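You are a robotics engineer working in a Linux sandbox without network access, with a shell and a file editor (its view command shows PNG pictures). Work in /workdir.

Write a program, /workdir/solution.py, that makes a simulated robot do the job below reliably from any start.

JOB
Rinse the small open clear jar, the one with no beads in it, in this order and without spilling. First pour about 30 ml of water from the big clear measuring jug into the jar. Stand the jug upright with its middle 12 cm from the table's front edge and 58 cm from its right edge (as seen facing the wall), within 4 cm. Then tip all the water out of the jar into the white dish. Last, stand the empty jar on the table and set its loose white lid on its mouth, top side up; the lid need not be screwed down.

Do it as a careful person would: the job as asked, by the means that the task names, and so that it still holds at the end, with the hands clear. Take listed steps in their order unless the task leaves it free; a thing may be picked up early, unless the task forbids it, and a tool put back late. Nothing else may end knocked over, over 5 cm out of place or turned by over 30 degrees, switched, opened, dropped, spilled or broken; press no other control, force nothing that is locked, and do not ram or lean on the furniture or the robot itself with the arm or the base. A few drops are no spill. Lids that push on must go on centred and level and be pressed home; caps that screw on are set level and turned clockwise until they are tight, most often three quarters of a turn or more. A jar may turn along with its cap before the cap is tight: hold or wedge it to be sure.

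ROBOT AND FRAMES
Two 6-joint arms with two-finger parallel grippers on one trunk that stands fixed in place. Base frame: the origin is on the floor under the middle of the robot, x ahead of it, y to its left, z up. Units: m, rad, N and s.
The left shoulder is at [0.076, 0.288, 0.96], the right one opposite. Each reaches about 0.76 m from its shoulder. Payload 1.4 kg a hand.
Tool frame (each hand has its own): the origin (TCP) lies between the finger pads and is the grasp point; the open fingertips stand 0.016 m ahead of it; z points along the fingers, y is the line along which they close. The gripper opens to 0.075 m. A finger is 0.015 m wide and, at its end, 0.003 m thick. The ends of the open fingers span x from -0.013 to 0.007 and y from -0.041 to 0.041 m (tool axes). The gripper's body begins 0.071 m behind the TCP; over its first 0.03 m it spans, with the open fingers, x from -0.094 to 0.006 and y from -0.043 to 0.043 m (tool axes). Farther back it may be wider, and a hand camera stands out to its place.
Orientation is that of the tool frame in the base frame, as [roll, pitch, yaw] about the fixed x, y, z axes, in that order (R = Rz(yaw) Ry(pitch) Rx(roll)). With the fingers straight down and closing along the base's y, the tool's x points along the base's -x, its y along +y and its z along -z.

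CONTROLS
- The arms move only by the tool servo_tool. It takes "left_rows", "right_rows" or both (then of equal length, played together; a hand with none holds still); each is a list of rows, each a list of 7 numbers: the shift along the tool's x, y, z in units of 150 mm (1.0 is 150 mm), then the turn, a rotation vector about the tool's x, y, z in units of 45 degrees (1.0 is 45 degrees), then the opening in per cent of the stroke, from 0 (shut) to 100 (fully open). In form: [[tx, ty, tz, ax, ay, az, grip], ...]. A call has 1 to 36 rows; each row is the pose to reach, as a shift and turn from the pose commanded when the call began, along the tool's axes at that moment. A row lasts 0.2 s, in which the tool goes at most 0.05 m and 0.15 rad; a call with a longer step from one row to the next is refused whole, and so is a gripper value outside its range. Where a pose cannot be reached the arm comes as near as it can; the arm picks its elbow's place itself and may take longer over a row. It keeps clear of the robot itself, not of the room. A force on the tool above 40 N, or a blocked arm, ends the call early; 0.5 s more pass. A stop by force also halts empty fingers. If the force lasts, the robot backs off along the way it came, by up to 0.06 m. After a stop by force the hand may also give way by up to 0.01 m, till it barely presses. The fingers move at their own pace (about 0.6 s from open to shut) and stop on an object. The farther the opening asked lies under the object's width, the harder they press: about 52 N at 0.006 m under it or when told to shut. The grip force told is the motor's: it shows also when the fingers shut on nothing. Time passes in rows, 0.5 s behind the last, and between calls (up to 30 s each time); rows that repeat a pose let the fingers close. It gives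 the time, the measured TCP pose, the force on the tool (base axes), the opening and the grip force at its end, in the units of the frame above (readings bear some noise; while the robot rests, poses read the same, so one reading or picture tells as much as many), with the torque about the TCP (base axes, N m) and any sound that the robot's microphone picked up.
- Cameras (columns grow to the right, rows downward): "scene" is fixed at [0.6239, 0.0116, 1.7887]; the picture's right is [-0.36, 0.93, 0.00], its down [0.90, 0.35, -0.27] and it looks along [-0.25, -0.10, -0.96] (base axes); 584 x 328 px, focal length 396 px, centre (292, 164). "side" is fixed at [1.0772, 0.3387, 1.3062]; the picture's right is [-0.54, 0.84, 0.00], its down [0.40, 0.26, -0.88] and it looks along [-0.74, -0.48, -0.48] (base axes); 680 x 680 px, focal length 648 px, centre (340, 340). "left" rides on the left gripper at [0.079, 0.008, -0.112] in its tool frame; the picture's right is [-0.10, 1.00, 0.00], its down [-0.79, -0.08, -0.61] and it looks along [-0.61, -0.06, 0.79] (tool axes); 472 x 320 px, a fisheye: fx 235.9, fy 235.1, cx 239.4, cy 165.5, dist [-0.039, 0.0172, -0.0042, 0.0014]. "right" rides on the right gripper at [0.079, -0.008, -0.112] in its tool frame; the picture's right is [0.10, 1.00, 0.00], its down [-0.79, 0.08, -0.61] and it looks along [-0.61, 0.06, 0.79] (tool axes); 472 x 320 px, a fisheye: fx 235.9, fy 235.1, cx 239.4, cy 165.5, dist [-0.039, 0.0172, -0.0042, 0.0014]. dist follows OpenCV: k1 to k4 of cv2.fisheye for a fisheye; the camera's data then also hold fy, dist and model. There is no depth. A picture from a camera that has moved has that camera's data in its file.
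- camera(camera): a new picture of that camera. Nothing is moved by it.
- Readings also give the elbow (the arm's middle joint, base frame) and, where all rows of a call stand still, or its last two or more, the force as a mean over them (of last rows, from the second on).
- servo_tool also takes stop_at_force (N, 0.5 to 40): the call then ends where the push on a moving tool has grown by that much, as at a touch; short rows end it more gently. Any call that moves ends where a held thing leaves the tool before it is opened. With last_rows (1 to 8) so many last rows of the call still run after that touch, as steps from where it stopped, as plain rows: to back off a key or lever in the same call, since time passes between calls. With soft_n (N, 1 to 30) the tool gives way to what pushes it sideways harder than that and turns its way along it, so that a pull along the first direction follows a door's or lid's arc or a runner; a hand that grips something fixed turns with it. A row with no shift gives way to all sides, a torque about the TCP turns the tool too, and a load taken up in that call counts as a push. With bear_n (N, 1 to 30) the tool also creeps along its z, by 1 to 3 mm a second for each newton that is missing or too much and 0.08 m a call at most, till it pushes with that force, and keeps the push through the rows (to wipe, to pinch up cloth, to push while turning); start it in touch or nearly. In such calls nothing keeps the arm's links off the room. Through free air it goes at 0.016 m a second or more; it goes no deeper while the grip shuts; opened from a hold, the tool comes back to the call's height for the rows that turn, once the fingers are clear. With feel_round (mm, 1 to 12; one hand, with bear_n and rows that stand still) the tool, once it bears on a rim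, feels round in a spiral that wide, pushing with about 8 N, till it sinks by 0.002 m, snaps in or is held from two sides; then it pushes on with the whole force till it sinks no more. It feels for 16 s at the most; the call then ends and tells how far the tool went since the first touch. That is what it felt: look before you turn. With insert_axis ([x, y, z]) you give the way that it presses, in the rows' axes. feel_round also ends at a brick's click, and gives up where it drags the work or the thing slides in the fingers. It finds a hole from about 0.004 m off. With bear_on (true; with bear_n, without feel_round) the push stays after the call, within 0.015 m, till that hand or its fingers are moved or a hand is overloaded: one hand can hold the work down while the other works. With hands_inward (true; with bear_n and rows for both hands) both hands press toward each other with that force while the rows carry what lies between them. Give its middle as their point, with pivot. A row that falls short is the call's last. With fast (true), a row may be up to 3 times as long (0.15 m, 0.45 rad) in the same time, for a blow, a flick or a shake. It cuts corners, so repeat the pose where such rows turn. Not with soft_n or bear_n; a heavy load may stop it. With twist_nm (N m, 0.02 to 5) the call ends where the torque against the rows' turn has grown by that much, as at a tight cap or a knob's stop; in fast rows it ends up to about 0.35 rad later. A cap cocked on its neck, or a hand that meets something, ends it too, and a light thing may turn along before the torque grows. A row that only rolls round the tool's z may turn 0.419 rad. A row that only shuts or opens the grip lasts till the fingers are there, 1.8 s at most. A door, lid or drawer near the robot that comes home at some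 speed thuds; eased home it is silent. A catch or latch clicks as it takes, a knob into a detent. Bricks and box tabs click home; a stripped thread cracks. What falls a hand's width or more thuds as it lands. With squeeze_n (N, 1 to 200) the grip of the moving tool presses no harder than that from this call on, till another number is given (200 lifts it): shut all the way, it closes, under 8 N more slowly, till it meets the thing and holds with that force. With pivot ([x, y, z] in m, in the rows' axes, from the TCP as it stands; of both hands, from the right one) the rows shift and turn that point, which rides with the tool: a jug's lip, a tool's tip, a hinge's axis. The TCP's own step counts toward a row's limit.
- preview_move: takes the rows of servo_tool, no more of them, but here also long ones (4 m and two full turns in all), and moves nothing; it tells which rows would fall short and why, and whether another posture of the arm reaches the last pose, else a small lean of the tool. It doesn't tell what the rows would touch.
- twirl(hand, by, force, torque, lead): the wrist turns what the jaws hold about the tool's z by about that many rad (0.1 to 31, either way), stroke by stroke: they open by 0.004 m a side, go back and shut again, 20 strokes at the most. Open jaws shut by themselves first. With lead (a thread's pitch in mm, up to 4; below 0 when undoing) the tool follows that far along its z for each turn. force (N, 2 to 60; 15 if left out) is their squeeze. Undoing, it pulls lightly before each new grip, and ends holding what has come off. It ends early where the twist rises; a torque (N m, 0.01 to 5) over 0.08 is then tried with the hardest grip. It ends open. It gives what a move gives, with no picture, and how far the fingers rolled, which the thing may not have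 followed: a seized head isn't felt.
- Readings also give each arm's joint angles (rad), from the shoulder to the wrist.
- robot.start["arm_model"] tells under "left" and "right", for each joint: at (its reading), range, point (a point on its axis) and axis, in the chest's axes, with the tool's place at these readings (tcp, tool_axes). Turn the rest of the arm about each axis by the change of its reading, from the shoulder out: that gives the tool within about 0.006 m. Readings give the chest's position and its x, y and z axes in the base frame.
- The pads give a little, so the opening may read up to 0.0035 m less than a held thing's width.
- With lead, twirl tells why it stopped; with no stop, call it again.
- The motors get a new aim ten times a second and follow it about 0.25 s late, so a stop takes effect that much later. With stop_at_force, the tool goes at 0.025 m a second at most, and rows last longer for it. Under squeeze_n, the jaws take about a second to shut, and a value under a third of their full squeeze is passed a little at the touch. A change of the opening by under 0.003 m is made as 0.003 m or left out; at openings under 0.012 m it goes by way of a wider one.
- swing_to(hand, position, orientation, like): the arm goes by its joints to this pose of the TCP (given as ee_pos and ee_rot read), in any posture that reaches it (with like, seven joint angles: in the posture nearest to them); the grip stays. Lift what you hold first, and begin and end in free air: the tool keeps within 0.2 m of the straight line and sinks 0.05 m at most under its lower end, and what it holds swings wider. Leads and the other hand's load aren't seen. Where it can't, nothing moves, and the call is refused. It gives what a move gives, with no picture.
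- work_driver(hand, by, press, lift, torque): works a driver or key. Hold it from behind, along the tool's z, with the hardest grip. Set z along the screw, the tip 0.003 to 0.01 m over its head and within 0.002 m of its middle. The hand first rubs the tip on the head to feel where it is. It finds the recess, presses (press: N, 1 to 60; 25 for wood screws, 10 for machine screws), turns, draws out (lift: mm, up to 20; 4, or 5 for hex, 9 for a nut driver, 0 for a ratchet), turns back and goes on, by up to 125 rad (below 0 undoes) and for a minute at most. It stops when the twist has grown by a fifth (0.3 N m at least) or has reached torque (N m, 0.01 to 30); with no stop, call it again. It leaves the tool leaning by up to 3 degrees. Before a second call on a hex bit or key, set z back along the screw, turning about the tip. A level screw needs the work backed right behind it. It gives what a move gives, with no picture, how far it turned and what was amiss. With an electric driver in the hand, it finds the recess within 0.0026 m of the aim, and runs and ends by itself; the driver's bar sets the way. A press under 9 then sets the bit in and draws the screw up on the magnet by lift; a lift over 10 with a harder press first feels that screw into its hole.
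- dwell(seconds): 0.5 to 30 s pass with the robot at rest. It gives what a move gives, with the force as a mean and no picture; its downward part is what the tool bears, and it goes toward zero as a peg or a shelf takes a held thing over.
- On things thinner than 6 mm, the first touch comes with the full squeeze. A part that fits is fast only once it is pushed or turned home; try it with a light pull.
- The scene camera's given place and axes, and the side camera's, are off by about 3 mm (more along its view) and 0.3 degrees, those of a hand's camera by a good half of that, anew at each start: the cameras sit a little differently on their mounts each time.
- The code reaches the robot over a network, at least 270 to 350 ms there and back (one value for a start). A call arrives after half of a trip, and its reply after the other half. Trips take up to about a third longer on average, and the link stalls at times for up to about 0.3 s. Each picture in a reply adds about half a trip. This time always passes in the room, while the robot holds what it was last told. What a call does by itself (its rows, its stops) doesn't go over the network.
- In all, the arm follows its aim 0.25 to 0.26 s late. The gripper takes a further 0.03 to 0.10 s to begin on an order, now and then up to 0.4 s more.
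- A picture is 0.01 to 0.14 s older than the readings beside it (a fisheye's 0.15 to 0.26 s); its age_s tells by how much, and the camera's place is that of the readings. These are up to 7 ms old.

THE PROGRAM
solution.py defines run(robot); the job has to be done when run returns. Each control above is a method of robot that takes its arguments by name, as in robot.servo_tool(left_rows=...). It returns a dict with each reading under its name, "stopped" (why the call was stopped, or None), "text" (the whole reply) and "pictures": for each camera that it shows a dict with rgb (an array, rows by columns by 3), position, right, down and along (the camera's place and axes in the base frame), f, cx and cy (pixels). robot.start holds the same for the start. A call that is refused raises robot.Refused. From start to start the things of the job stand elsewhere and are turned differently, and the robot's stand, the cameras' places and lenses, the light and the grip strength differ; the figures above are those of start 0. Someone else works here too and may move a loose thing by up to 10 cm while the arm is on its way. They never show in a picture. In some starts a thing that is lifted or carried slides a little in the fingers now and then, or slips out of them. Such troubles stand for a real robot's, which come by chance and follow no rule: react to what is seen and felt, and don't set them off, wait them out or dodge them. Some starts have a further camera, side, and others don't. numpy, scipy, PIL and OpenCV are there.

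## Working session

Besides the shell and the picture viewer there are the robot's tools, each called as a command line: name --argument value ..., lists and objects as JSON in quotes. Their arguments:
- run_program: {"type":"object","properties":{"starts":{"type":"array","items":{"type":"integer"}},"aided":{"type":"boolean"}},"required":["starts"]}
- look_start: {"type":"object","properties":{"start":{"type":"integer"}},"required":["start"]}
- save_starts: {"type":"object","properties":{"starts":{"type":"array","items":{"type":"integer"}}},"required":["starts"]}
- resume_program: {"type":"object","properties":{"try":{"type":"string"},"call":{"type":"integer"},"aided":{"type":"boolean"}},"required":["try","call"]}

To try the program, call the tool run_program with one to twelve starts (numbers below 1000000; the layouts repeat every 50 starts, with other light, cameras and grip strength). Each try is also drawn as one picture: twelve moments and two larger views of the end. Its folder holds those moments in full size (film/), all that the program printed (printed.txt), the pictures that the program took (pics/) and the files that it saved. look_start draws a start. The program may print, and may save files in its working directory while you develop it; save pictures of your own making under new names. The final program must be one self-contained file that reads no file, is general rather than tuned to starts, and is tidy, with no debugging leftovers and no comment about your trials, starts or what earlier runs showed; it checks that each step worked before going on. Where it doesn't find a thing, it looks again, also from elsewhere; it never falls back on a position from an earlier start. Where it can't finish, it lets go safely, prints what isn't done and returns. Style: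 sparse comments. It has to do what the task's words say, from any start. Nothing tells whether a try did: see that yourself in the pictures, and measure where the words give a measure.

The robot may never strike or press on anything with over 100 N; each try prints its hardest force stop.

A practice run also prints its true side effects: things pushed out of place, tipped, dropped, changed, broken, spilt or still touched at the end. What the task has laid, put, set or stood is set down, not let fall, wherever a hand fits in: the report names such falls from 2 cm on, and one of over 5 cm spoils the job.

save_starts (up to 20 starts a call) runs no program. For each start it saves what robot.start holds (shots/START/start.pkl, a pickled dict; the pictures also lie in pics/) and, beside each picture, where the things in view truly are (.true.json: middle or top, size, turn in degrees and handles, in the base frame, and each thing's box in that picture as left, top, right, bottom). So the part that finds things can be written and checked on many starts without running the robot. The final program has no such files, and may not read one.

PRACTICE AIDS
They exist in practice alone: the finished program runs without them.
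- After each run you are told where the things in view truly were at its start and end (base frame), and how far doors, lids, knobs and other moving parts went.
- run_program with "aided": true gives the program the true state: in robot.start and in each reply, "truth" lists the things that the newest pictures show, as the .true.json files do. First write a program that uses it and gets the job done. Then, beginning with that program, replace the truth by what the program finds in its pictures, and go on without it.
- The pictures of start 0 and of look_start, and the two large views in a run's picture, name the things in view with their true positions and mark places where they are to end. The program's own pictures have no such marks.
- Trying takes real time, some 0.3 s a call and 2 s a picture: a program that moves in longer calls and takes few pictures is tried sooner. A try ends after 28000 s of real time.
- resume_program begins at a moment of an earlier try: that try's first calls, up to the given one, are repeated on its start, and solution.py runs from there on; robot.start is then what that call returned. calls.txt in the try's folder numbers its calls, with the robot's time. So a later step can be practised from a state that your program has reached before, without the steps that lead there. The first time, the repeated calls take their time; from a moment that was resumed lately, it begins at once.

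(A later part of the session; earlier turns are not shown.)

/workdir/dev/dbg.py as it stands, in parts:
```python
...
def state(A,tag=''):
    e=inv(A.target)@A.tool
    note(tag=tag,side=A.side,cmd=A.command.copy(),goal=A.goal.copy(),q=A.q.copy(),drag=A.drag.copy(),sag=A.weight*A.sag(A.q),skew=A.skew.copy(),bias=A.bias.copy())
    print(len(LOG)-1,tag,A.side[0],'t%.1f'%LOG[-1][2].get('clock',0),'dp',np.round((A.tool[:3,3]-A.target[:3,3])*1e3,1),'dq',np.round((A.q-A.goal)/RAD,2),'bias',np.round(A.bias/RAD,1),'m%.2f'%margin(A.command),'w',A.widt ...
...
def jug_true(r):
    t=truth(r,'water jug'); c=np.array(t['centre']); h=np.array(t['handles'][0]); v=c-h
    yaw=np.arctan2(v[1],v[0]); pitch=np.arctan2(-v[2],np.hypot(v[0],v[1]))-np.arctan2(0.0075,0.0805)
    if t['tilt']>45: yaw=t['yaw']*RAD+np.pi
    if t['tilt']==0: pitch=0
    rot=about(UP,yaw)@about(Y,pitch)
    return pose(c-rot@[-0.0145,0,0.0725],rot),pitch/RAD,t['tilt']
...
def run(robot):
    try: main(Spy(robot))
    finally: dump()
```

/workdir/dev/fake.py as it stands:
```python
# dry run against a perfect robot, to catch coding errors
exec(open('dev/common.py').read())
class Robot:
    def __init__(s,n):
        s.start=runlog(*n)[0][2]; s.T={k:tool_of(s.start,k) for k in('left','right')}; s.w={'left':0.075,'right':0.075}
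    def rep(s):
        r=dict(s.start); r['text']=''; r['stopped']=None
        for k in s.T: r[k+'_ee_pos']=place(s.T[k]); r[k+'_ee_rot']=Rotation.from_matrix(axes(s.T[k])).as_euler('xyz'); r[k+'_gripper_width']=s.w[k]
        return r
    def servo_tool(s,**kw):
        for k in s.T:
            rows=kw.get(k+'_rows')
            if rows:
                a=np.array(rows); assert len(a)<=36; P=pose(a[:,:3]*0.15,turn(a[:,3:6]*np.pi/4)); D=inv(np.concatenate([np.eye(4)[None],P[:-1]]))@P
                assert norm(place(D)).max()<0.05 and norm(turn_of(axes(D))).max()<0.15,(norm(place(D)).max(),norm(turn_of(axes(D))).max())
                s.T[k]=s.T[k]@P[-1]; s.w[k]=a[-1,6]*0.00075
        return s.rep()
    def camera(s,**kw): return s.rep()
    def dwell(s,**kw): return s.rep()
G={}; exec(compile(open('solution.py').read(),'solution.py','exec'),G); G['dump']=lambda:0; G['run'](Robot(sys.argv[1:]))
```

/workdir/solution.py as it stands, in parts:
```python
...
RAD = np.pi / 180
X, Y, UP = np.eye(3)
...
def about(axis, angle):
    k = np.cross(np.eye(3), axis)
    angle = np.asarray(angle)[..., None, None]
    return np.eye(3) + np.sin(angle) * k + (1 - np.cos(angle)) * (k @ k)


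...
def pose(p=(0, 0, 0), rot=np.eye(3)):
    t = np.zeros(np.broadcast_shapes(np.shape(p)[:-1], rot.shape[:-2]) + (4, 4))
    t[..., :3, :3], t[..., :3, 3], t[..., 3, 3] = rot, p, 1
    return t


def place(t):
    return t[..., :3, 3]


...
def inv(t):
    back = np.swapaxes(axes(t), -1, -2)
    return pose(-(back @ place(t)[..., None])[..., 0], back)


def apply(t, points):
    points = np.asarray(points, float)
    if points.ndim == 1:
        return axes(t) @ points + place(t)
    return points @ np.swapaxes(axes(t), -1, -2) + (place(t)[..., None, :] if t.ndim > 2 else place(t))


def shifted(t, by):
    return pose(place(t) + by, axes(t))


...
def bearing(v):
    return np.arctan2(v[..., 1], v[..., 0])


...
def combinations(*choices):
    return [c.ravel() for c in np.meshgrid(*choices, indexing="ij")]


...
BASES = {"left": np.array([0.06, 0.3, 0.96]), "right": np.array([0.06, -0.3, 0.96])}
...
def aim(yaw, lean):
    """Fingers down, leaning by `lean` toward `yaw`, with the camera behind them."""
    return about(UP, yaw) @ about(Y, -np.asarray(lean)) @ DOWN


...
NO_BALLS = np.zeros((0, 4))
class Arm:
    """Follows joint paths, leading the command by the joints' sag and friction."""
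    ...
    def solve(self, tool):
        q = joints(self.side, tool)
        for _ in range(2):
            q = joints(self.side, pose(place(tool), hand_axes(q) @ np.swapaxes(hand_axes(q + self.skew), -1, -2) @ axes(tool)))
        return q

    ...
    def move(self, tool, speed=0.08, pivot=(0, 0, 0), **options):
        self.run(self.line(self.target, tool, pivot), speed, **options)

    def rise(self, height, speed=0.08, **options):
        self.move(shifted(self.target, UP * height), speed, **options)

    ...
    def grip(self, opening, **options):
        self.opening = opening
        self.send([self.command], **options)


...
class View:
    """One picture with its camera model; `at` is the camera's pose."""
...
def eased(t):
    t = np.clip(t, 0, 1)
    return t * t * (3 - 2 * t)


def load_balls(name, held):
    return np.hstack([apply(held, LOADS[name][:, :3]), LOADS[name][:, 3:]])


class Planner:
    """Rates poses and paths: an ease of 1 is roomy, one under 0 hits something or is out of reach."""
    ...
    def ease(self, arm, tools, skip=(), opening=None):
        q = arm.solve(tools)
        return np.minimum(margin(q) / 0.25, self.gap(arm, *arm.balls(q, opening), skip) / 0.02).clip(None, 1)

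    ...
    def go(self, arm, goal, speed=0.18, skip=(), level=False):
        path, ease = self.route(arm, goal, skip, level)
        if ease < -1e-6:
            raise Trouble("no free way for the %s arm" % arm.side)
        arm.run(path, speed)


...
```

View /workdir/dev/m.png

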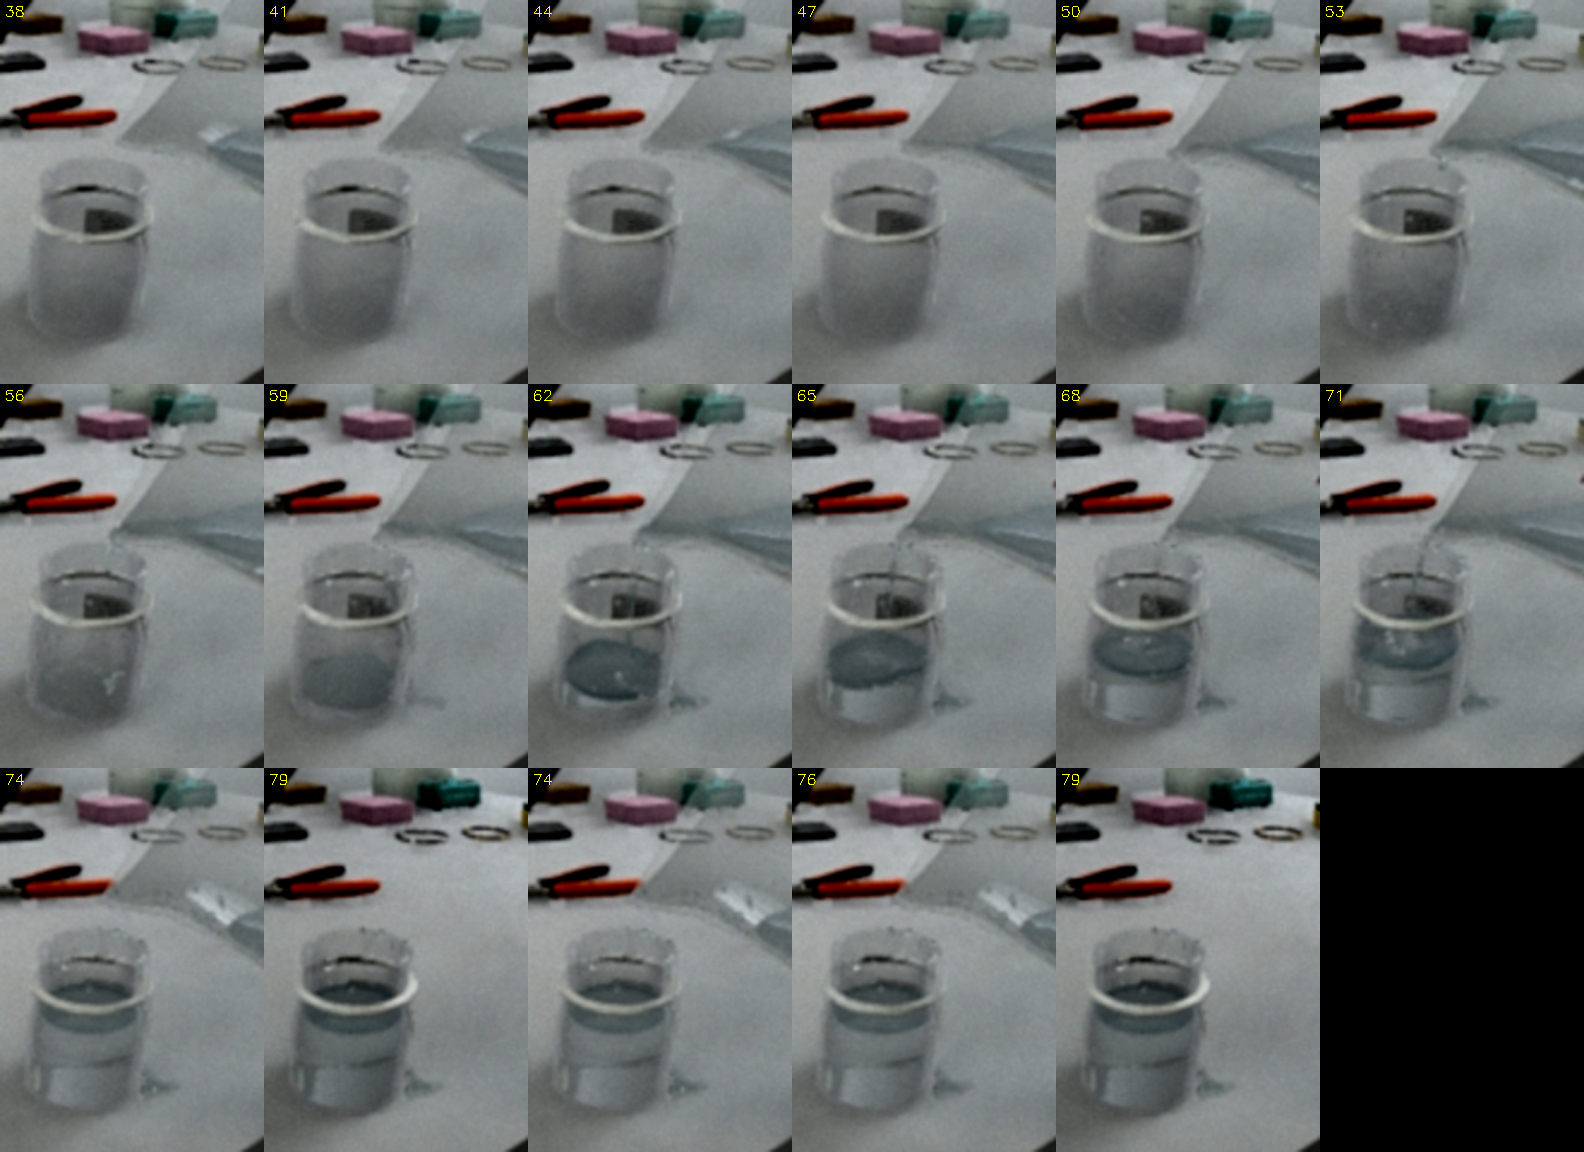

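```bash
cd /workdir; tail -3 runs/012_start44/calls.txt; cat > dev/p7.py <<'E'
class Table:
    def __init__(s): s.things={}
    def bare(s,p): return s.front+0.29-p[...,0]
def parked(side):
    s=1 if side=='left' else -1
    return pose([0.2,0.5*s,1.0],aim(s*0.9,0.2))
def jar_true(r,name='spare bead jar',h=0.029):
    c=[t for t in r['truth'] if t['name']==name and t['centre'][0]<0.6]
    return pose(np.array(c[0]['centre'])-UP*h) if c else None
def show(A,name):
    t=[t for t in A.robot.last['truth'] if t['name']==name]
    if t: print('    ',name,t[0]['centre'],t[0]['tilt'],'in tool',np.round(1e3*apply(inv(A.tool),t[0]['centre']),1),'F',A.robot.last.get('left_force'))
JAR_LIP=np.array([0.0195,0,0.058])
def dump_poses(dish,held,az,spin,tilt,extra):
    rot=about(UP,az)@about(Y,tilt)
    height=np.maximum(0.036+0.03/np.tan(np.minimum(tilt,90*RAD)),0.036+extra*eased((tilt-70*RAD)/(55*RAD)))
    return pose(place(dish)+height[...,None]*UP-rot@JAR_LIP,rot@about(UP,spin))@inv(held)
def main(robot):
    L,R=Arm(robot,'left'),Arm(robot,'right'); T=Table(); P=Planner((L,R),T)
    L.skew[3:]=np.array([-3.4146,-0.5438,-2.5605])*RAD; R.skew[3:]=np.array([-1.3398,0.8733,-2.942])*RAD
    T.front=0.35
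    def see(cam,arm=None):
        r=robot.camera(camera=cam); return View(r['pictures'][cam],arm)
    def survey():
        r=robot.camera(camera='scene')
        new=dict(jug=jug_true(r)[0],jar=jar_true(r),lid=jar_true(r,'jar lid',0.006),dish=jar_true(r,'sorting dish',0.0115))
        T.things.update({k:v for k,v in new.items() if v is not None})
    survey(); jar,dish=T.things['jar'],T.things['dish']
    yaw,lean=combinations(np.arange(-120,61,10)*RAD,np.array([45])*RAD)
    G=pose(place(jar)+UP*0.03,aim(yaw,lean)); e=P.ease(L,G,('jar',),0.075); print(np.round(e,2))
    g=G[np.argmax(e-0.1*np.abs(yaw-bearing(place(jar)-BASES['left'])))]
    L.opening=0.075; P.go(L,g@pose([0,0,-0.07])); see('left',L); L.move(g@pose([0,0,-0.035]),0.06); see('left',L); L.move(g,0.05); state(L,'at jar'); see('left',L)
    L.grip(0,squeeze_n=20); show(L,'spare bead jar'); see('left',L)
    held=inv(L.tool)@pose(place(jar),about(UP,bearing(g[:3,2]))); L.load=load_balls('jar',held); del T.things['jar']
    L.rise(0.02,0.04); show(L,'spare bead jar'); see('left',L)
    az,spin,extra=combinations(np.arange(-180,180,15)*RAD,np.arange(-120,121,15)*RAD,(0,0.015,0.03,0.05,0.07))
    tilts=np.array([50,65,80,95,110,120,130])*RAD
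    tools=dump_poses(dish,held,az[:,None],spin[:,None],tilts[None]+0*az[:,None],extra[:,None])
    e=P.ease(L,tools,('dish',)).min(1); sc=e-5*extra-0.05*np.abs(spin)
    for k in np.argsort(-sc)[:6]: print(az[k]/RAD,spin[k]/RAD,extra[k],e[k])
    k=np.argmax(sc); print(np.round(L.solve(tools[k])/RAD))
    D=lambda t: dump_poses(dish,held,az[k],spin[k],np.asarray(t)*RAD,extra[k])
    P.go(L,D(45.),0.1,level=True); state(L,'45'); show(L,'spare bead jar'); see('left',L); see('side'); see('scene')
    a=45
    for b in (65,80,95,110,120,130):
        L.run(L.solve(D(np.linspace(a,b,8))),0.06); a=b; state(L,str(b)); show(L,'spare bead jar'); see('side'); see('left',L)
    robot.dwell(seconds=2); see('side'); see('left',L)
    L.run(L.solve(D(np.linspace(130,45,20))),0.15); show(L,'spare bead jar')
    P.go(L,shifted(g,UP*0.02),0.15,level=True); see('left',L); L.move(shifted(g,-UP*0.003),0.03,learn=0); state(L,'down'); show(L,'spare bead jar')
    L.load=NO_BALLS; L.grip(0.075); show(L,'spare bead jar'); L.move(g@pose([0,0,-0.07]),0.06); see('left',L); survey()
    lid,jar=T.things['lid'],T.things['jar']
    rot=aim(-28*RAD,20*RAD); g=pose(place(lid)+UP*0.002-rot@[0.003,0,0.016]+UP*0.001,rot); print(P.ease(L,g,('lid',)))
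    L.opening=0.07; P.go(L,shifted(g,UP*0.05)); see('left',L); L.move(shifted(g,UP*0.02),0.05); see('left',L); L.move(g,0.03); state(L,'at lid'); show(L,'jar lid'); see('left',L); see('side')
    L.grip(0,squeeze_n=15); state(L,'grip'); show(L,'jar lid'); see('left',L)
    L.rise(0.02,0.04); show(L,'jar lid'); see('left',L); del T.things['lid']
    on=shifted(g,place(jar)-place(lid)+UP*0.058)
    P.go(L,shifted(on,UP*0.025),0.1,level=True); see('left',L); see('side')
    for h in (0.012,0.006,0.002,-0.002,-0.006,-0.01):
        if h>0:
            c=[t for t in robot.last['truth'] if t['name']=='jar lid']
            if c: e=place(jar)-np.array(c[0]['centre']); e[2]=0; on=shifted(on,e)
        L.move(shifted(on,UP*h),0.03,learn=0); state(L,'h%.3f'%h); show(L,'jar lid'); see('left',L)
    see('side'); L.grip(0.07); show(L,'jar lid'); L.rise(0.04,0.05); see('left',L); P.go(L,parked('left')); see('side'); see('scene'); show(L,'jar lid'); show(L,'spare bead jar')
E
cat parts/*.py dev/dbg.py dev/p7.py > solution.py; python3 dev/fake.py 10 > /tmp/o 2>&1; head -24 /tmp/o | cut -c1-150;  tail -4 /tmp/o | cut -c1-200
```

```text
87 125.8 s camera
88 133.0 s servo_tool
89 133.3 s camera
[1.   1.   1.   1.   1.   1.   1.   1.   1.   1.   1.   1.   1.   1.   1.   1.   1.   1.   0.24]
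6 at jar l t0.0 dp [ 1.7 -0.2 -0.2] dq [ 0.18  0.24 -0.25 -0.13 -0.2  -0.12] bias [-0.1 -0.3  0.1  0.2  0.1  0.2] m0.87 w 0.075
     spare bead jar [0.417, 0.054, 0.789] 0 in tool [ 1.7 -0.7 -0.6] F [-0.5, 1.0, 0.6]
     spare bead jar [0.417, 0.054, 0.789] 0 in tool [20.5 -0.4 17.6] F [-0.5, 1.0, 0.6]
105.0 0.0 0.015 0.2807849301548977
105.0 0.0 0.03 0.28078493015490125
105.0 0.0 0.05 0.28078493015490125
-105.0 14.999999999999998 0.03 0.11016702934237177
-105.0 14.999999999999998 0.015 0.026272280969430635
105.0 0.0 0.07 0.28078493015490125
[[ -2.  43.  83.  55.  -4. 109.]
 [  4.  43.  90.  47. -19. 105.]
 [  8.  45.  94.  40. -34. 101.]
 [ 13.  48.  96.  36. -49.  96.]
 [ 15.  53.  95.  36. -64.  92.]
 [ 17.  58.  93.  38. -74.  87.]
 [ 17.  66.  85.  54. -84.  72.]]
13 45 l t0.0 dp [-1.9  0.5 -4.1] dq [ 0.06  0.29  0.47 -0.31 -0.07  0.31] bias [-0.2 -0.3  0.1  0.   0.2 -0. ] m0.11 w 0.0
     spare bead jar [0.417, 0.054, 0.789] 0 in tool [152.2 124.5  26.4] F [-0.5, 1.0, 0.6]
17 65 l t0.0 dp [-1.8  0.  -2.7] dq [ 0.04  0.21  0.33 -0.22 -0.05 -0.28] bias [-0.2 -0.4 -0.   0.1  0.2  0.1] m0.24 w 0.0
     spare bead jar [0.417, 0.054, 0.789] 0 in tool [135.4 123.   73.9] F [-0.5, 1.0, 0.6]
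20 80 l t0.0 dp [-1.3 -0.1 -1.8] dq [ 0.03  0.14  0.23 -0.15 -0.03 -0.2 ] bias [-0.2 -0.4 -0.1  0.2  0.2  0.1] m0.31 w 0.0
     spare bead jar [0.417, 0.054, 0.789] 0 in tool [112.8 123.8 107.8] F [-0.5, 1.0, 0.6]
23 95 l t0.0 dp [-0.9 -0.1 -1.2] dq [ 0.02  0.1   0.16 -0.11 -0.02 -0.14] bias [-0.2 -0.4 -0.2  0.2  0.2  0.2] m0.38 w 0.0
  File "/workdir/dev/fake.py", line 15, in servo_tool
    assert norm(place(D)).max()<0.05 and norm(turn_of(axes(D))).max()<0.15,(norm(place(D)).max(),norm(turn_of(axes(D))).max())
           ^^^^^^^^^^^^^^^^^^^^^^^^^^^^^^^^^^^^^^^^^^^^^^^^^^^^^^^^^^^^^^^
AssertionError: (0.04729154608407003, 0.15011663112682103)
```

```bash
cd /workdir; ls; ls parts dev runs; wc -l parts/*.py dev/*.py; cat parts/a_geom.py parts/b_kin.py
```

```text
dev
old
parts
pics
runs
shots
solution.py
start0
dev:
align.py
base0.py
cam.py
common.py
crop.py
dbg.py
fake.py
kin.py
m.png
m1.png
manh.py
mont.py
mp.py
p1.py
p2.py
p3.py
p4.py
p5.py
p6.py
p7.py
summ.py
t.py

parts:
a_geom.py
b_kin.py
c_arm.py
d_cam.py
f_plan.py

runs:
004_start1
005_start1
006_start46
007_start23
008_start23
009_start44
010_start44
011_start21
011_start44
011_start7
012_start44
  108 parts/a_geom.py
   61 parts/b_kin.py
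  116 parts/c_arm.py
  112 parts/d_cam.py
   82 parts/f_plan.py
   29 dev/align.py
   50 dev/base0.py
   27 dev/cam.py
   58 dev/common.py
   16 dev/crop.py
   44 dev/dbg.py
   20 dev/fake.py
   52 dev/kin.py
   21 dev/manh.py
   10 dev/mont.py
   10 dev/mp.py
   18 dev/p1.py
   39 dev/p2.py
   42 dev/p3.py
   30 dev/p4.py
   16 dev/p5.py
   59 dev/p6.py
   63 dev/p7.py
   22 dev/summ.py
   12 dev/t.py
 1117 total
"""Rinse the spare jar: pour 30 ml into it, stand the jug, empty it into the dish, set its lid on."""
import cv2
import numpy as np
from scipy.spatial.transform import Rotation

RAD = np.pi / 180
X, Y, UP = np.eye(3)
TABLE_Z = 0.76


class Trouble(Exception):
    pass


# ---------------------------------------------------------------- geometry
# Poses are 4 x 4 arrays; most functions also take whole stacks of them.

def about(axis, angle):
    k = np.cross(np.eye(3), axis)
    angle = np.asarray(angle)[..., None, None]
    return np.eye(3) + np.sin(angle) * k + (1 - np.cos(angle)) * (k @ k)


def turn(v):
    v = np.asarray(v, float)
    return Rotation.from_rotvec(v.reshape(-1, 3)).as_matrix().reshape(v.shape[:-1] + (3, 3))


def turn_of(rot):
    return Rotation.from_matrix(rot.reshape(-1, 3, 3)).as_rotvec().reshape(rot.shape[:-1])


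def vec(*parts):
    return np.stack(np.broadcast_arrays(*parts), -1).astype(float)


def norm(v):
    return np.linalg.norm(v, axis=-1)


def unit(v):
    return v / (norm(v)[..., None] + 1e-12)


def pose(p=(0, 0, 0), rot=np.eye(3)):
    t = np.zeros(np.broadcast_shapes(np.shape(p)[:-1], rot.shape[:-2]) + (4, 4))
    t[..., :3, :3], t[..., :3, 3], t[..., 3, 3] = rot, p, 1
    return t


def place(t):
    return t[..., :3, 3]


def axes(t):
    return t[..., :3, :3]


def inv(t):
    back = np.swapaxes(axes(t), -1, -2)
    return pose(-(back @ place(t)[..., None])[..., 0], back)


def apply(t, points):
    points = np.asarray(points, float)
    if points.ndim == 1:
        return axes(t) @ points + place(t)
    return points @ np.swapaxes(axes(t), -1, -2) + (place(t)[..., None, :] if t.ndim > 2 else place(t))


def shifted(t, by):
    return pose(place(t) + by, axes(t))


def heading(a):
    return vec(np.cos(a), np.sin(a), 0)


def bearing(v):
    return np.arctan2(v[..., 1], v[..., 0])


def yaw_of(t):
    return bearing(t[..., :3, 0])


def wrap(a):
    return (a + np.pi) % (2 * np.pi) - np.pi


def apart(a, b):
    return norm(place(a)[..., :2] - place(b)[..., :2])


def standing(x, y, yaw=0.0):
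    return pose(vec(x, y, TABLE_Z), about(UP, yaw))


def between(a, b, t, pivot=(0, 0, 0)):
    t = np.asarray(t)[..., None]
    rot = axes(a) @ turn(t * turn_of(axes(a).T @ axes(b)))
    return pose((1 - t) * apply(a, pivot) + t * apply(b, pivot) - rot @ np.asarray(pivot, float), rot)


def combinations(*choices):
    return [c.ravel() for c in np.meshgrid(*choices, indexing="ij")]


# -------------------------------------------------------------- kinematics

DOWN = np.diag([-1.0, 1.0, -1.0])
BASES = {"left": np.array([0.06, 0.3, 0.96]), "right": np.array([0.06, -0.3, 0.96])}
SHOULDER_OUT, UPPER_ARM, FOREARM, WRIST = 0.02, 0.264, np.array([0.245, 0.0, 0.06]), 0.074
WRIST_TO_TCP = np.array([0.044, 0.0, 0.1663])
CAMERA_AT = np.array([0.079, 0.0, -0.112])
LOW = np.array([-2.5, -1.536, 0.5, -1.536, -1.536, -2.059])
HIGH = np.array([2.5, 2.059, 3.054, 1.536, 1.536, 2.059])
STROKE = 0.075

# Balls (x, y, z, radius) that cover a finger and the rest of the hand.
FINGER_BALLS = np.array([[-0.003, 0.001, 0.009, 0.009], [-0.003, 0.004, -0.02, 0.01], [-0.033, 0.004, -0.02, 0.01],
                         [-0.005, 0.01, -0.055, 0.013], [-0.042, 0.01, -0.055, 0.013], [-0.075, 0.01, -0.06, 0.013]])
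HAND_BALLS = np.array([[x, y, -0.09, 0.022] for x in (-0.074, -0.014) for y in (-0.03, 0.03)]
                      + [[-0.044, 0, -0.135, 0.033], [-0.044, 0, -0.175, 0.036], [0.04, 0, -0.125, 0.01], [0.086, 0, -0.12, 0.016]])


def aim(yaw, lean):
    """Fingers down, leaning by `lean` toward `yaw`, with the camera behind them."""
    return about(UP, yaw) @ about(Y, -np.asarray(lean)) @ DOWN


def hand_axes(q):
    link = about(UP, q[..., 0]) @ about(Y, q[..., 1:4].sum(-1) - np.pi)
    return link @ about(X, q[..., 4]) @ about(UP, q[..., 5]) @ DOWN


def chain(side, q):
    """The tool's pose, and a point and the axis of each joint."""
    plane = about(UP, q[..., 0])
    shoulder = BASES[side] + plane @ X * SHOULDER_OUT
    elbow = shoulder + plane @ about(Y, q[..., 1]) @ UP * UPPER_ARM
    pitch = elbow + plane @ about(Y, q[..., 1] + q[..., 2] - np.pi / 2) @ FOREARM
    link = plane @ about(Y, q[..., 1:4].sum(-1) - np.pi)
    wrist, rot = pitch - link @ UP * WRIST, hand_axes(q)
    points = np.stack([0 * wrist + BASES[side], shoulder, elbow, pitch, wrist, wrist], -2)
    pins = np.stack([plane @ UP, plane @ Y, plane @ Y, plane @ Y, link @ X, -rot @ UP], -2)
    return pose(wrist + rot @ WRIST_TO_TCP, rot), points, pins


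def joints(side, tool):
    """Joint angles for a tool pose; beyond reach the elbow's angle falls under its limit."""
    w = apply(tool, -WRIST_TO_TCP) - BASES[side]
    m = about(UP, -bearing(w)) @ axes(tool) @ DOWN
    pitch = np.arctan2(m[..., 0, 2], m[..., 2, 2])
    u = norm(w[..., :2]) + WRIST * np.sin(pitch) - SHOULDER_OUT
    v = w[..., 2] + WRIST * np.cos(pitch)
    fore = norm(FOREARM)
    cos = (u * u + v * v - UPPER_ARM ** 2 - fore ** 2) / (2 * UPPER_ARM * fore)
    bend = np.where(cos < 1, np.arccos(np.clip(cos, -1, 1)), 1 - cos)
    lift = np.arctan2(u, v) - np.arctan2(fore * np.sin(bend), UPPER_ARM + fore * np.cos(bend))
    elbow = bend + np.arctan2(FOREARM[2], FOREARM[0])
    return vec(bearing(w), lift, elbow, pitch + np.pi - lift - elbow,
               -np.arcsin(np.clip(m[..., 1, 2], -1, 1)), np.arctan2(m[..., 1, 0], m[..., 1, 1]))


def margin(q):
    return np.minimum(q - LOW, HIGH - q).min(-1)
```

```bash
cd /workdir; cat parts/c_arm.py parts/d_cam.py parts/f_plan.py
```

```text
# --------------------------------------------------------------------- arm

STIFFNESS = np.array([80.0, 80.0, 80.0, 16.0, 15.0, 15.0])
FRICTION = np.array([0.2, 0.5, 0.28, 0.26, 0.22, 0.25]) * RAD
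NO_BALLS = np.zeros((0, 4))


class Arm:
    """Follows joint paths, leading the command by the joints' sag and friction."""

    def __init__(self, robot, side):
        self.robot, self.side = robot, side
        self.skew = np.zeros(6)
        self.take(robot.start)
        self.command, self.goal = self.q.copy(), self.q.copy()
        self.bias, self.drag = np.zeros(6), np.zeros(6)
        self.opening = self.width
        self.weight, self.weight_at, self.load = 0.0, np.zeros(3), NO_BALLS

    def take(self, reply):
        rot = Rotation.from_euler("xyz", reply[self.side + "_ee_rot"]).as_matrix()
        self.reading = pose(reply[self.side + "_ee_pos"], rot)
        self.q = joints(self.side, self.reading)
        self.width = reply[self.side + "_gripper_width"]

    def pose_at(self, q):
        """The hand is turned by the wrist joints' skew against its readings; its TCP is not moved by it."""
        return pose(place(chain(self.side, q)[0]), hand_axes(q + self.skew))

    def solve(self, tool):
        q = joints(self.side, tool)
        for _ in range(2):
            q = joints(self.side, pose(place(tool), hand_axes(q) @ np.swapaxes(hand_axes(q + self.skew), -1, -2) @ axes(tool)))
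        return q

    @property
    def tool(self):
        return self.pose_at(self.q)

    @property
    def target(self):
        return self.pose_at(self.goal)

    def balls(self, q, opening=None):
        half = (self.width if opening is None else opening) / 2
        finger = FINGER_BALLS + [0, half, 0, 0]
        own = np.concatenate([finger, finger * [1, -1, 1, 1], HAND_BALLS, self.load])
        _, points, pins = chain(self.side, q)
        elbow, pitch = points[..., 2, :], points[..., 3, :]
        links = np.stack([pitch + 0.06 * pins[..., 4, :], pitch, 0.7 * pitch + 0.3 * elbow, elbow], -2)
        centres = np.concatenate([apply(self.pose_at(q), own[:, :3]), links], -2)
        return centres, np.r_[own[:, 3], [0.04] * 4]

    def sag(self, q):
        tool, points, pins = chain(self.side, q)
        torque = np.cross(apply(tool, self.weight_at)[..., None, :] - points, UP)
        return (torque * pins).sum(-1) / STIFFNESS

    def send(self, commands, **options):
        steps = inv(chain(self.side, self.command)[0]) @ chain(self.side, np.array(commands))[0]
        grip = np.full((len(steps), 1), min(100.0, 100 * self.opening / STROKE))
        rows = np.hstack([place(steps) / 0.15, turn_of(axes(steps)) / (np.pi / 4), grip])
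        reply = self.robot.servo_tool(**{self.side + "_rows": rows.tolist()}, **options)
        self.take(reply)
        self.command = commands[-1]
        if reply["stopped"] or "out of reach" in reply["text"]:
            self.goal, self.command = self.q.copy(), self.q + self.weight * self.sag(self.q)
            raise Trouble("the %s arm was held up (%s)" % (self.side, reply["stopped"] or "out of reach"))

    def follow(self, path, weights=None, learn=0.3, **options):
        weights = np.full(len(path), self.weight) if weights is None else weights
        previous, commands = self.goal, []
        for q, weight in zip(path, weights):
            moving = np.abs(q - previous) > 0.04 * RAD
            self.drag = np.where(moving, np.sign(q - previous), self.drag)
            previous = np.where(moving, q, previous)
            lead = weight * self.sag(q) + self.bias + self.drag * FRICTION
            commands.append(np.clip(q + lead, LOW + 0.004, HIGH - 0.004))
        self.goal, self.weight = path[-1], weights[-1]
        self.send(commands, **options)
        self.bias = self.bias + learn * np.clip(self.goal - self.q, -2 * RAD, 2 * RAD)

    def run(self, path, speed, **options):
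        """Goes along a dense joint path, easing in and out."""
        tools = self.pose_at(path)
        turns = norm(turn_of(axes(inv(tools[:-1]) @ tools[1:])))
        way = np.r_[0, np.cumsum(np.maximum(norm(np.diff(place(tools), axis=0)), 0.36 * turns) + 1e-7)]
        rows = int(1.5 * way[-1] / (0.2 * speed)) + 2
        calls = -(-rows // 36)
        t = np.linspace(0, 1, -(-rows // calls) + 1)[1:]
        for call in range(calls):
            at = (call + t * t * (3 - 2 * t)) / calls * way[-1]
            self.follow(vec(*[np.interp(at, way, angle) for angle in path.T]), **options)

    def line(self, start, end, pivot=(0, 0, 0)):
        return self.solve(between(start, end, np.linspace(0, 1, 16), pivot))

    def move(self, tool, speed=0.08, pivot=(0, 0, 0), **options):
        self.run(self.line(self.target, tool, pivot), speed, **options)

    def rise(self, height, speed=0.08, **options):
        self.move(shifted(self.target, UP * height), speed, **options)

    def bear(self, weight):
        """Takes a weight over from the table, or hands it back."""
        self.follow([self.goal] * 8, np.linspace(self.weight, weight, 9)[1:], learn=0)

    def weigh(self):
        sag = self.sag(self.q)
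        self.weight += float(np.clip(sag @ (self.goal - self.q) / (sag @ sag), -2, 2))

    def grip(self, opening, **options):
        self.opening = opening
        self.send([self.command], **options)


# ----------------------------------------------------------------- cameras

def blur(image, sigma):
    return cv2.GaussianBlur(image, (0, 0), sigma)


def sample(image, pixels):
    flat = np.clip(pixels.reshape(-1, 2), -1e4, 1e4).astype(np.float32)
    rows = np.resize(flat, (-(-len(flat) // 512), 512, 2))
    values = cv2.remap(image, rows, None, cv2.INTER_LINEAR, borderMode=cv2.BORDER_REPLICATE)
    return values.reshape((-1,) + image.shape[2:])[:len(flat)].reshape(pixels.shape[:-1] + image.shape[2:])


class View:
    """One picture with its camera model; `at` is the camera's pose."""

    def __init__(self, picture, arm=None):
        self.rgb = picture["rgb"]
        rot = np.array([picture["right"], picture["down"], picture["along"]], float).T
        self.at = pose(picture["position"], Rotation.from_matrix(rot).as_matrix())
        self.focal = np.array([picture["f"], picture.get("fy", picture["f"])])
        self.centre = np.array([picture["cx"], picture["cy"]])
        self.dist = picture.get("dist")
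        red, green, blue = np.moveaxis(np.log(self.rgb.astype(np.float32) + 12), -1, 0)
        self.light, self.blue, self.red = (red + green + blue) / 3, blue - red, red - (green + blue) / 2
        self.clear = np.pad(np.ones(np.array(red.shape) - 6, np.float32), 3)
        if arm:
            self.q, self.mount = arm.q, inv(arm.reading) @ self.at
            self.mask_hand(arm.reading, arm.width)
            self.at = arm.tool @ self.mount

    def mask_hand(self, tool, width):
        finger = np.array([[x, width / 2 + y, z] for x, z, thick in
                           ((0.008, 0.018, 0.005), (-0.012, 0.018, 0.005), (0.008, -0.03, 0.014), (0.008, -0.072, 0.028), (-0.09, -0.072, 0.028))
                           for y in (-0.002, thick)])
        body = vec(*combinations((0.01, -0.094), (-0.055, 0.055), (-0.066, -0.15)))
        for part in (finger, finger * [1, -1, 1], body):
            hull = cv2.convexHull(np.round(self.project(apply(tool, part))).astype(np.int32))
            cv2.fillConvexPoly(self.clear, hull, 0)
        rows, columns = np.indices(self.clear.shape)
        self.clear[norm(vec(columns, rows) - self.centre) > 1.06 * self.focal[0]] = 0

    def stretch(self, angle):
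        a2, k = angle * angle, self.dist
        return 1 + a2 * (k[0] + a2 * (k[1] + a2 * (k[2] + a2 * k[3])))

    def project(self, points):
        p = (points - place(self.at)) @ axes(self.at)
        if self.dist is None:
            return p[..., :2] / np.maximum(p[..., 2:], 1e-6) * self.focal + self.centre
        r = np.hypot(p[..., 0], p[..., 1]) + 1e-12
        angle = np.arctan2(r, p[..., 2])
        return p[..., :2] * (angle * self.stretch(angle) / r)[..., None] * self.focal + self.centre

    def rays(self, pixels):
        """Directions in the camera's own axes."""
        m = (pixels - self.centre) / self.focal
        r = norm(m) + 1e-12
        angle = np.arctan(r) if self.dist is None else r
        for _ in range(0 if self.dist is None else 6):
            angle = r / self.stretch(angle)
        return np.concatenate([m * (np.sin(angle) / r)[..., None], np.cos(angle)[..., None]], -1)


def maximise(score, start, steps, rounds=12, tries=80):
    """A shrinking random search; `score` rates a stack of parameter sets."""
    random = np.random.default_rng(0)
    middle, spread = np.array(start, float), np.diag(np.array(steps, float))
    best, best_score = middle, -np.inf
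    for _ in range(rounds):
        trials = middle + random.normal(size=(tries, len(middle))) @ spread
        trials[0] = best
        scores = score(trials)
        order = np.argsort(-scores)[:tries // 6]
        best, best_score = trials[order[0]], scores[order[0]]
        away = trials[order] - middle
        spread = np.linalg.cholesky(0.75 * away.T @ away / len(order) + 0.2 * spread.T @ spread + 1e-16 * np.eye(len(middle))).T
        middle = trials[order].mean(0)
    return best, best_score


def straight_edges(view):
    """Rays to straight edges and the normals of their planes, in the tool's axes."""
    smooth = blur(view.light, 1.0)
    gx, gy = cv2.Scharr(smooth, -1, 1, 0) / 32, cv2.Scharr(smooth, -1, 0, 1) / 32
    a, b, power = (blur(m, 3.0) for m in (gx * gx - gy * gy, 2 * gx * gy, gx * gx + gy * gy))
    straight = np.hypot(a, b) / (power + 1e-9)
    found = (straight > 0.8) & (gx * gx + gy * gy > np.maximum(power, 0.007 ** 2))
    rows, columns = np.nonzero(found & (cv2.erode(view.clear, np.ones((11, 11))) > 0))
    pixels, angle = vec(columns, rows), np.arctan2(b, a)[rows, columns] / 2
    rays = view.rays(pixels)
    normals = unit(np.cross(rays, view.rays(pixels + vec(-np.sin(angle), np.cos(angle)))))
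    return rays @ axes(view.mount).T, normals @ axes(view.mount).T, (straight[rows, columns] - 0.78) / 0.2


def wrist_skew(views):
    """The wrist offsets under which the room's edges run along the base's axes."""
    edges = [(view.q, *straight_edges(view)) for view in views]

    def agreement(trials, width):
        total = 0
        for q, rays, normals, weights in edges:
            rot = np.swapaxes(hand_axes(q + np.pad(trials, ((0, 0), (3, 0)))), -1, -2)
            miss = ((normals @ rot) ** 2 / np.maximum(1 - (rays @ rot) ** 2, 0.05)).min(-1)
            total = total + np.exp(-miss / (2 * width ** 2)) @ weights
        return total

    rough, _ = maximise(lambda t: agreement(t, 3 * RAD), np.zeros(3), [3 * RAD] * 3, 4, 60)
    fine, _ = maximise(lambda t: agreement(t, 1.2 * RAD), rough, [0.8 * RAD] * 3, 7, 36)
    return np.r_[0, 0, 0, fine]


# ---------------------------------------------------------------- planning

# Upright cylinders (along the thing's x, radius, height) that stand for the things.
POSTS = {"jug": ("jug", 0.0, 0.059, 0.146), "spout": ("jug", 0.055, 0.018, 0.146), "handle": ("jug", -0.083, 0.019, 0.141),
         "jar": ("jar", 0.0, 0.024, 0.058), "lid": ("lid", 0.0, 0.023, 0.012), "dish": ("dish", 0.0, 0.041, 0.024)}
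WHOLE_JUG = ("jug", "spout", "handle")
AROUND = np.arange(8) * np.pi / 4
LOADS = {"jug": np.concatenate([vec(0.04 * np.cos(AROUND), 0.04 * np.sin(AROUND), 0.011, 0.012),
                                vec(0.049 * np.cos(AROUND), 0.049 * np.sin(AROUND), 0.136, 0.01),
                                [[0, 0, 0.06, 0.054], [0, 0, 0.095, 0.056], [0.064, 0, 0.139, 0.008]]]),
         "jar": np.concatenate([vec(0.015 * np.cos(AROUND), 0.015 * np.sin(AROUND), 0.007, 0.008), [[0, 0, 0.035, 0.024]]]),
         "lid": vec(0.016 * np.cos(AROUND), 0.016 * np.sin(AROUND), 0.006, 0.007)}
CLUTTER_HEIGHT = 0.025
MOUNT_FRONT, MOUNT_TOP = 0.18, 0.885


def eased(t):
    t = np.clip(t, 0, 1)
    return t * t * (3 - 2 * t)


def load_balls(name, held):
    return np.hstack([apply(held, LOADS[name][:, :3]), LOADS[name][:, 3:]])


class Planner:
    """Rates poses and paths: an ease of 1 is roomy, one under 0 hits something or is out of reach."""

    def __init__(self, arms, table):
        self.arms, self.table = arms, table

    def posts(self, skip):
        return np.array([[*apply(self.table.things[thing], X * along)[:2], radius, TABLE_Z + height]
                         for name, (thing, along, radius, height) in POSTS.items()
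                         if name not in skip and thing in self.table.things] + [[9, 9, 0, 0]])

    def room(self, points, skip):
        """Free radius on the table round these points."""
        posts = self.posts(skip)
        things = (norm(points[..., None, :2] - posts[:, :2]) - posts[:, 2]).min(-1)
        return np.minimum(np.minimum(things, self.table.bare(points)), points[..., 0] - self.table.front)

    def gap(self, arm, centres, radii, skip):
        posts = self.posts(skip)
        aside = norm(centres[..., None, :2] - posts[:, :2]) - posts[:, 2]
        above = centres[..., 2:] - posts[:, 3]
        things = (np.hypot(aside.clip(0), above.clip(0)) + np.maximum(aside, above).clip(None, 0)).min(-1)
        height = centres[..., 2] - TABLE_Z
        clutter = np.maximum(height - CLUTTER_HEIGHT, self.table.bare(centres)) + 0.022
        mount = np.maximum(centres[..., 0] - MOUNT_FRONT, centres[..., 2] - MOUNT_TOP)
        other = next(a for a in self.arms if a is not arm)
        others, sizes = other.balls(other.q)
        near = np.sqrt(((centres ** 2).sum(-1)[..., None] - 2 * centres @ others.T + (others ** 2).sum(-1)).clip(0))
        return (np.min([things, height + 0.014, clutter, mount, (near - sizes).min(-1) - 0.005], 0) - radii).min(-1)

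    def ease(self, arm, tools, skip=(), opening=None):
        q = arm.solve(tools)
        return np.minimum(margin(q) / 0.25, self.gap(arm, *arm.balls(q, opening), skip) / 0.02).clip(None, 1)

    def route(self, arm, goal, skip=(), level=False):
        start, t = arm.target, np.linspace(0, 1, 32)
        share = eased((t - 0.12) / 0.76)
        straight = between(start, goal, share, arm.load[:, :3].mean(0) if len(arm.load) else (0, 0, 0))
        outward = heading(bearing(place(straight) - BASES[arm.side])) * np.sin(np.pi * share)[:, None]
        ways = [shifted(straight, outward * bulge) for bulge in (0, 0.06, -0.06)]
        if not level:
            ways.insert(0, arm.pose_at(arm.goal + share[:, None] * (arm.solve(goal) - arm.goal)))
        first, last = (h[:, None] for h in combinations(*[(0, 0.03, 0.07, 0.13)] * 2))
        lift = first * eased(t / 0.25) * (1 - share) + last * eased((1 - t) / 0.25) * share
        paths = np.concatenate([shifted(way, lift[..., None] * UP) for way in ways])
        ease = self.ease(arm, paths, skip)
        length = norm(np.diff(place(paths), axis=1)).sum(1)
        best = np.argmin(((1 - ease) ** 2).mean(1) + 0.5 * (1 - ease.min(1)) + 0.4 * length)
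        return arm.solve(paths[best]), ease[best].min() - min(0, ease[best, 0])

    def go(self, arm, goal, speed=0.18, skip=(), level=False):
        path, ease = self.route(arm, goal, skip, level)
        if ease < -1e-6:
            raise Trouble("no free way for the %s arm" % arm.side)
        arm.run(path, speed)
```

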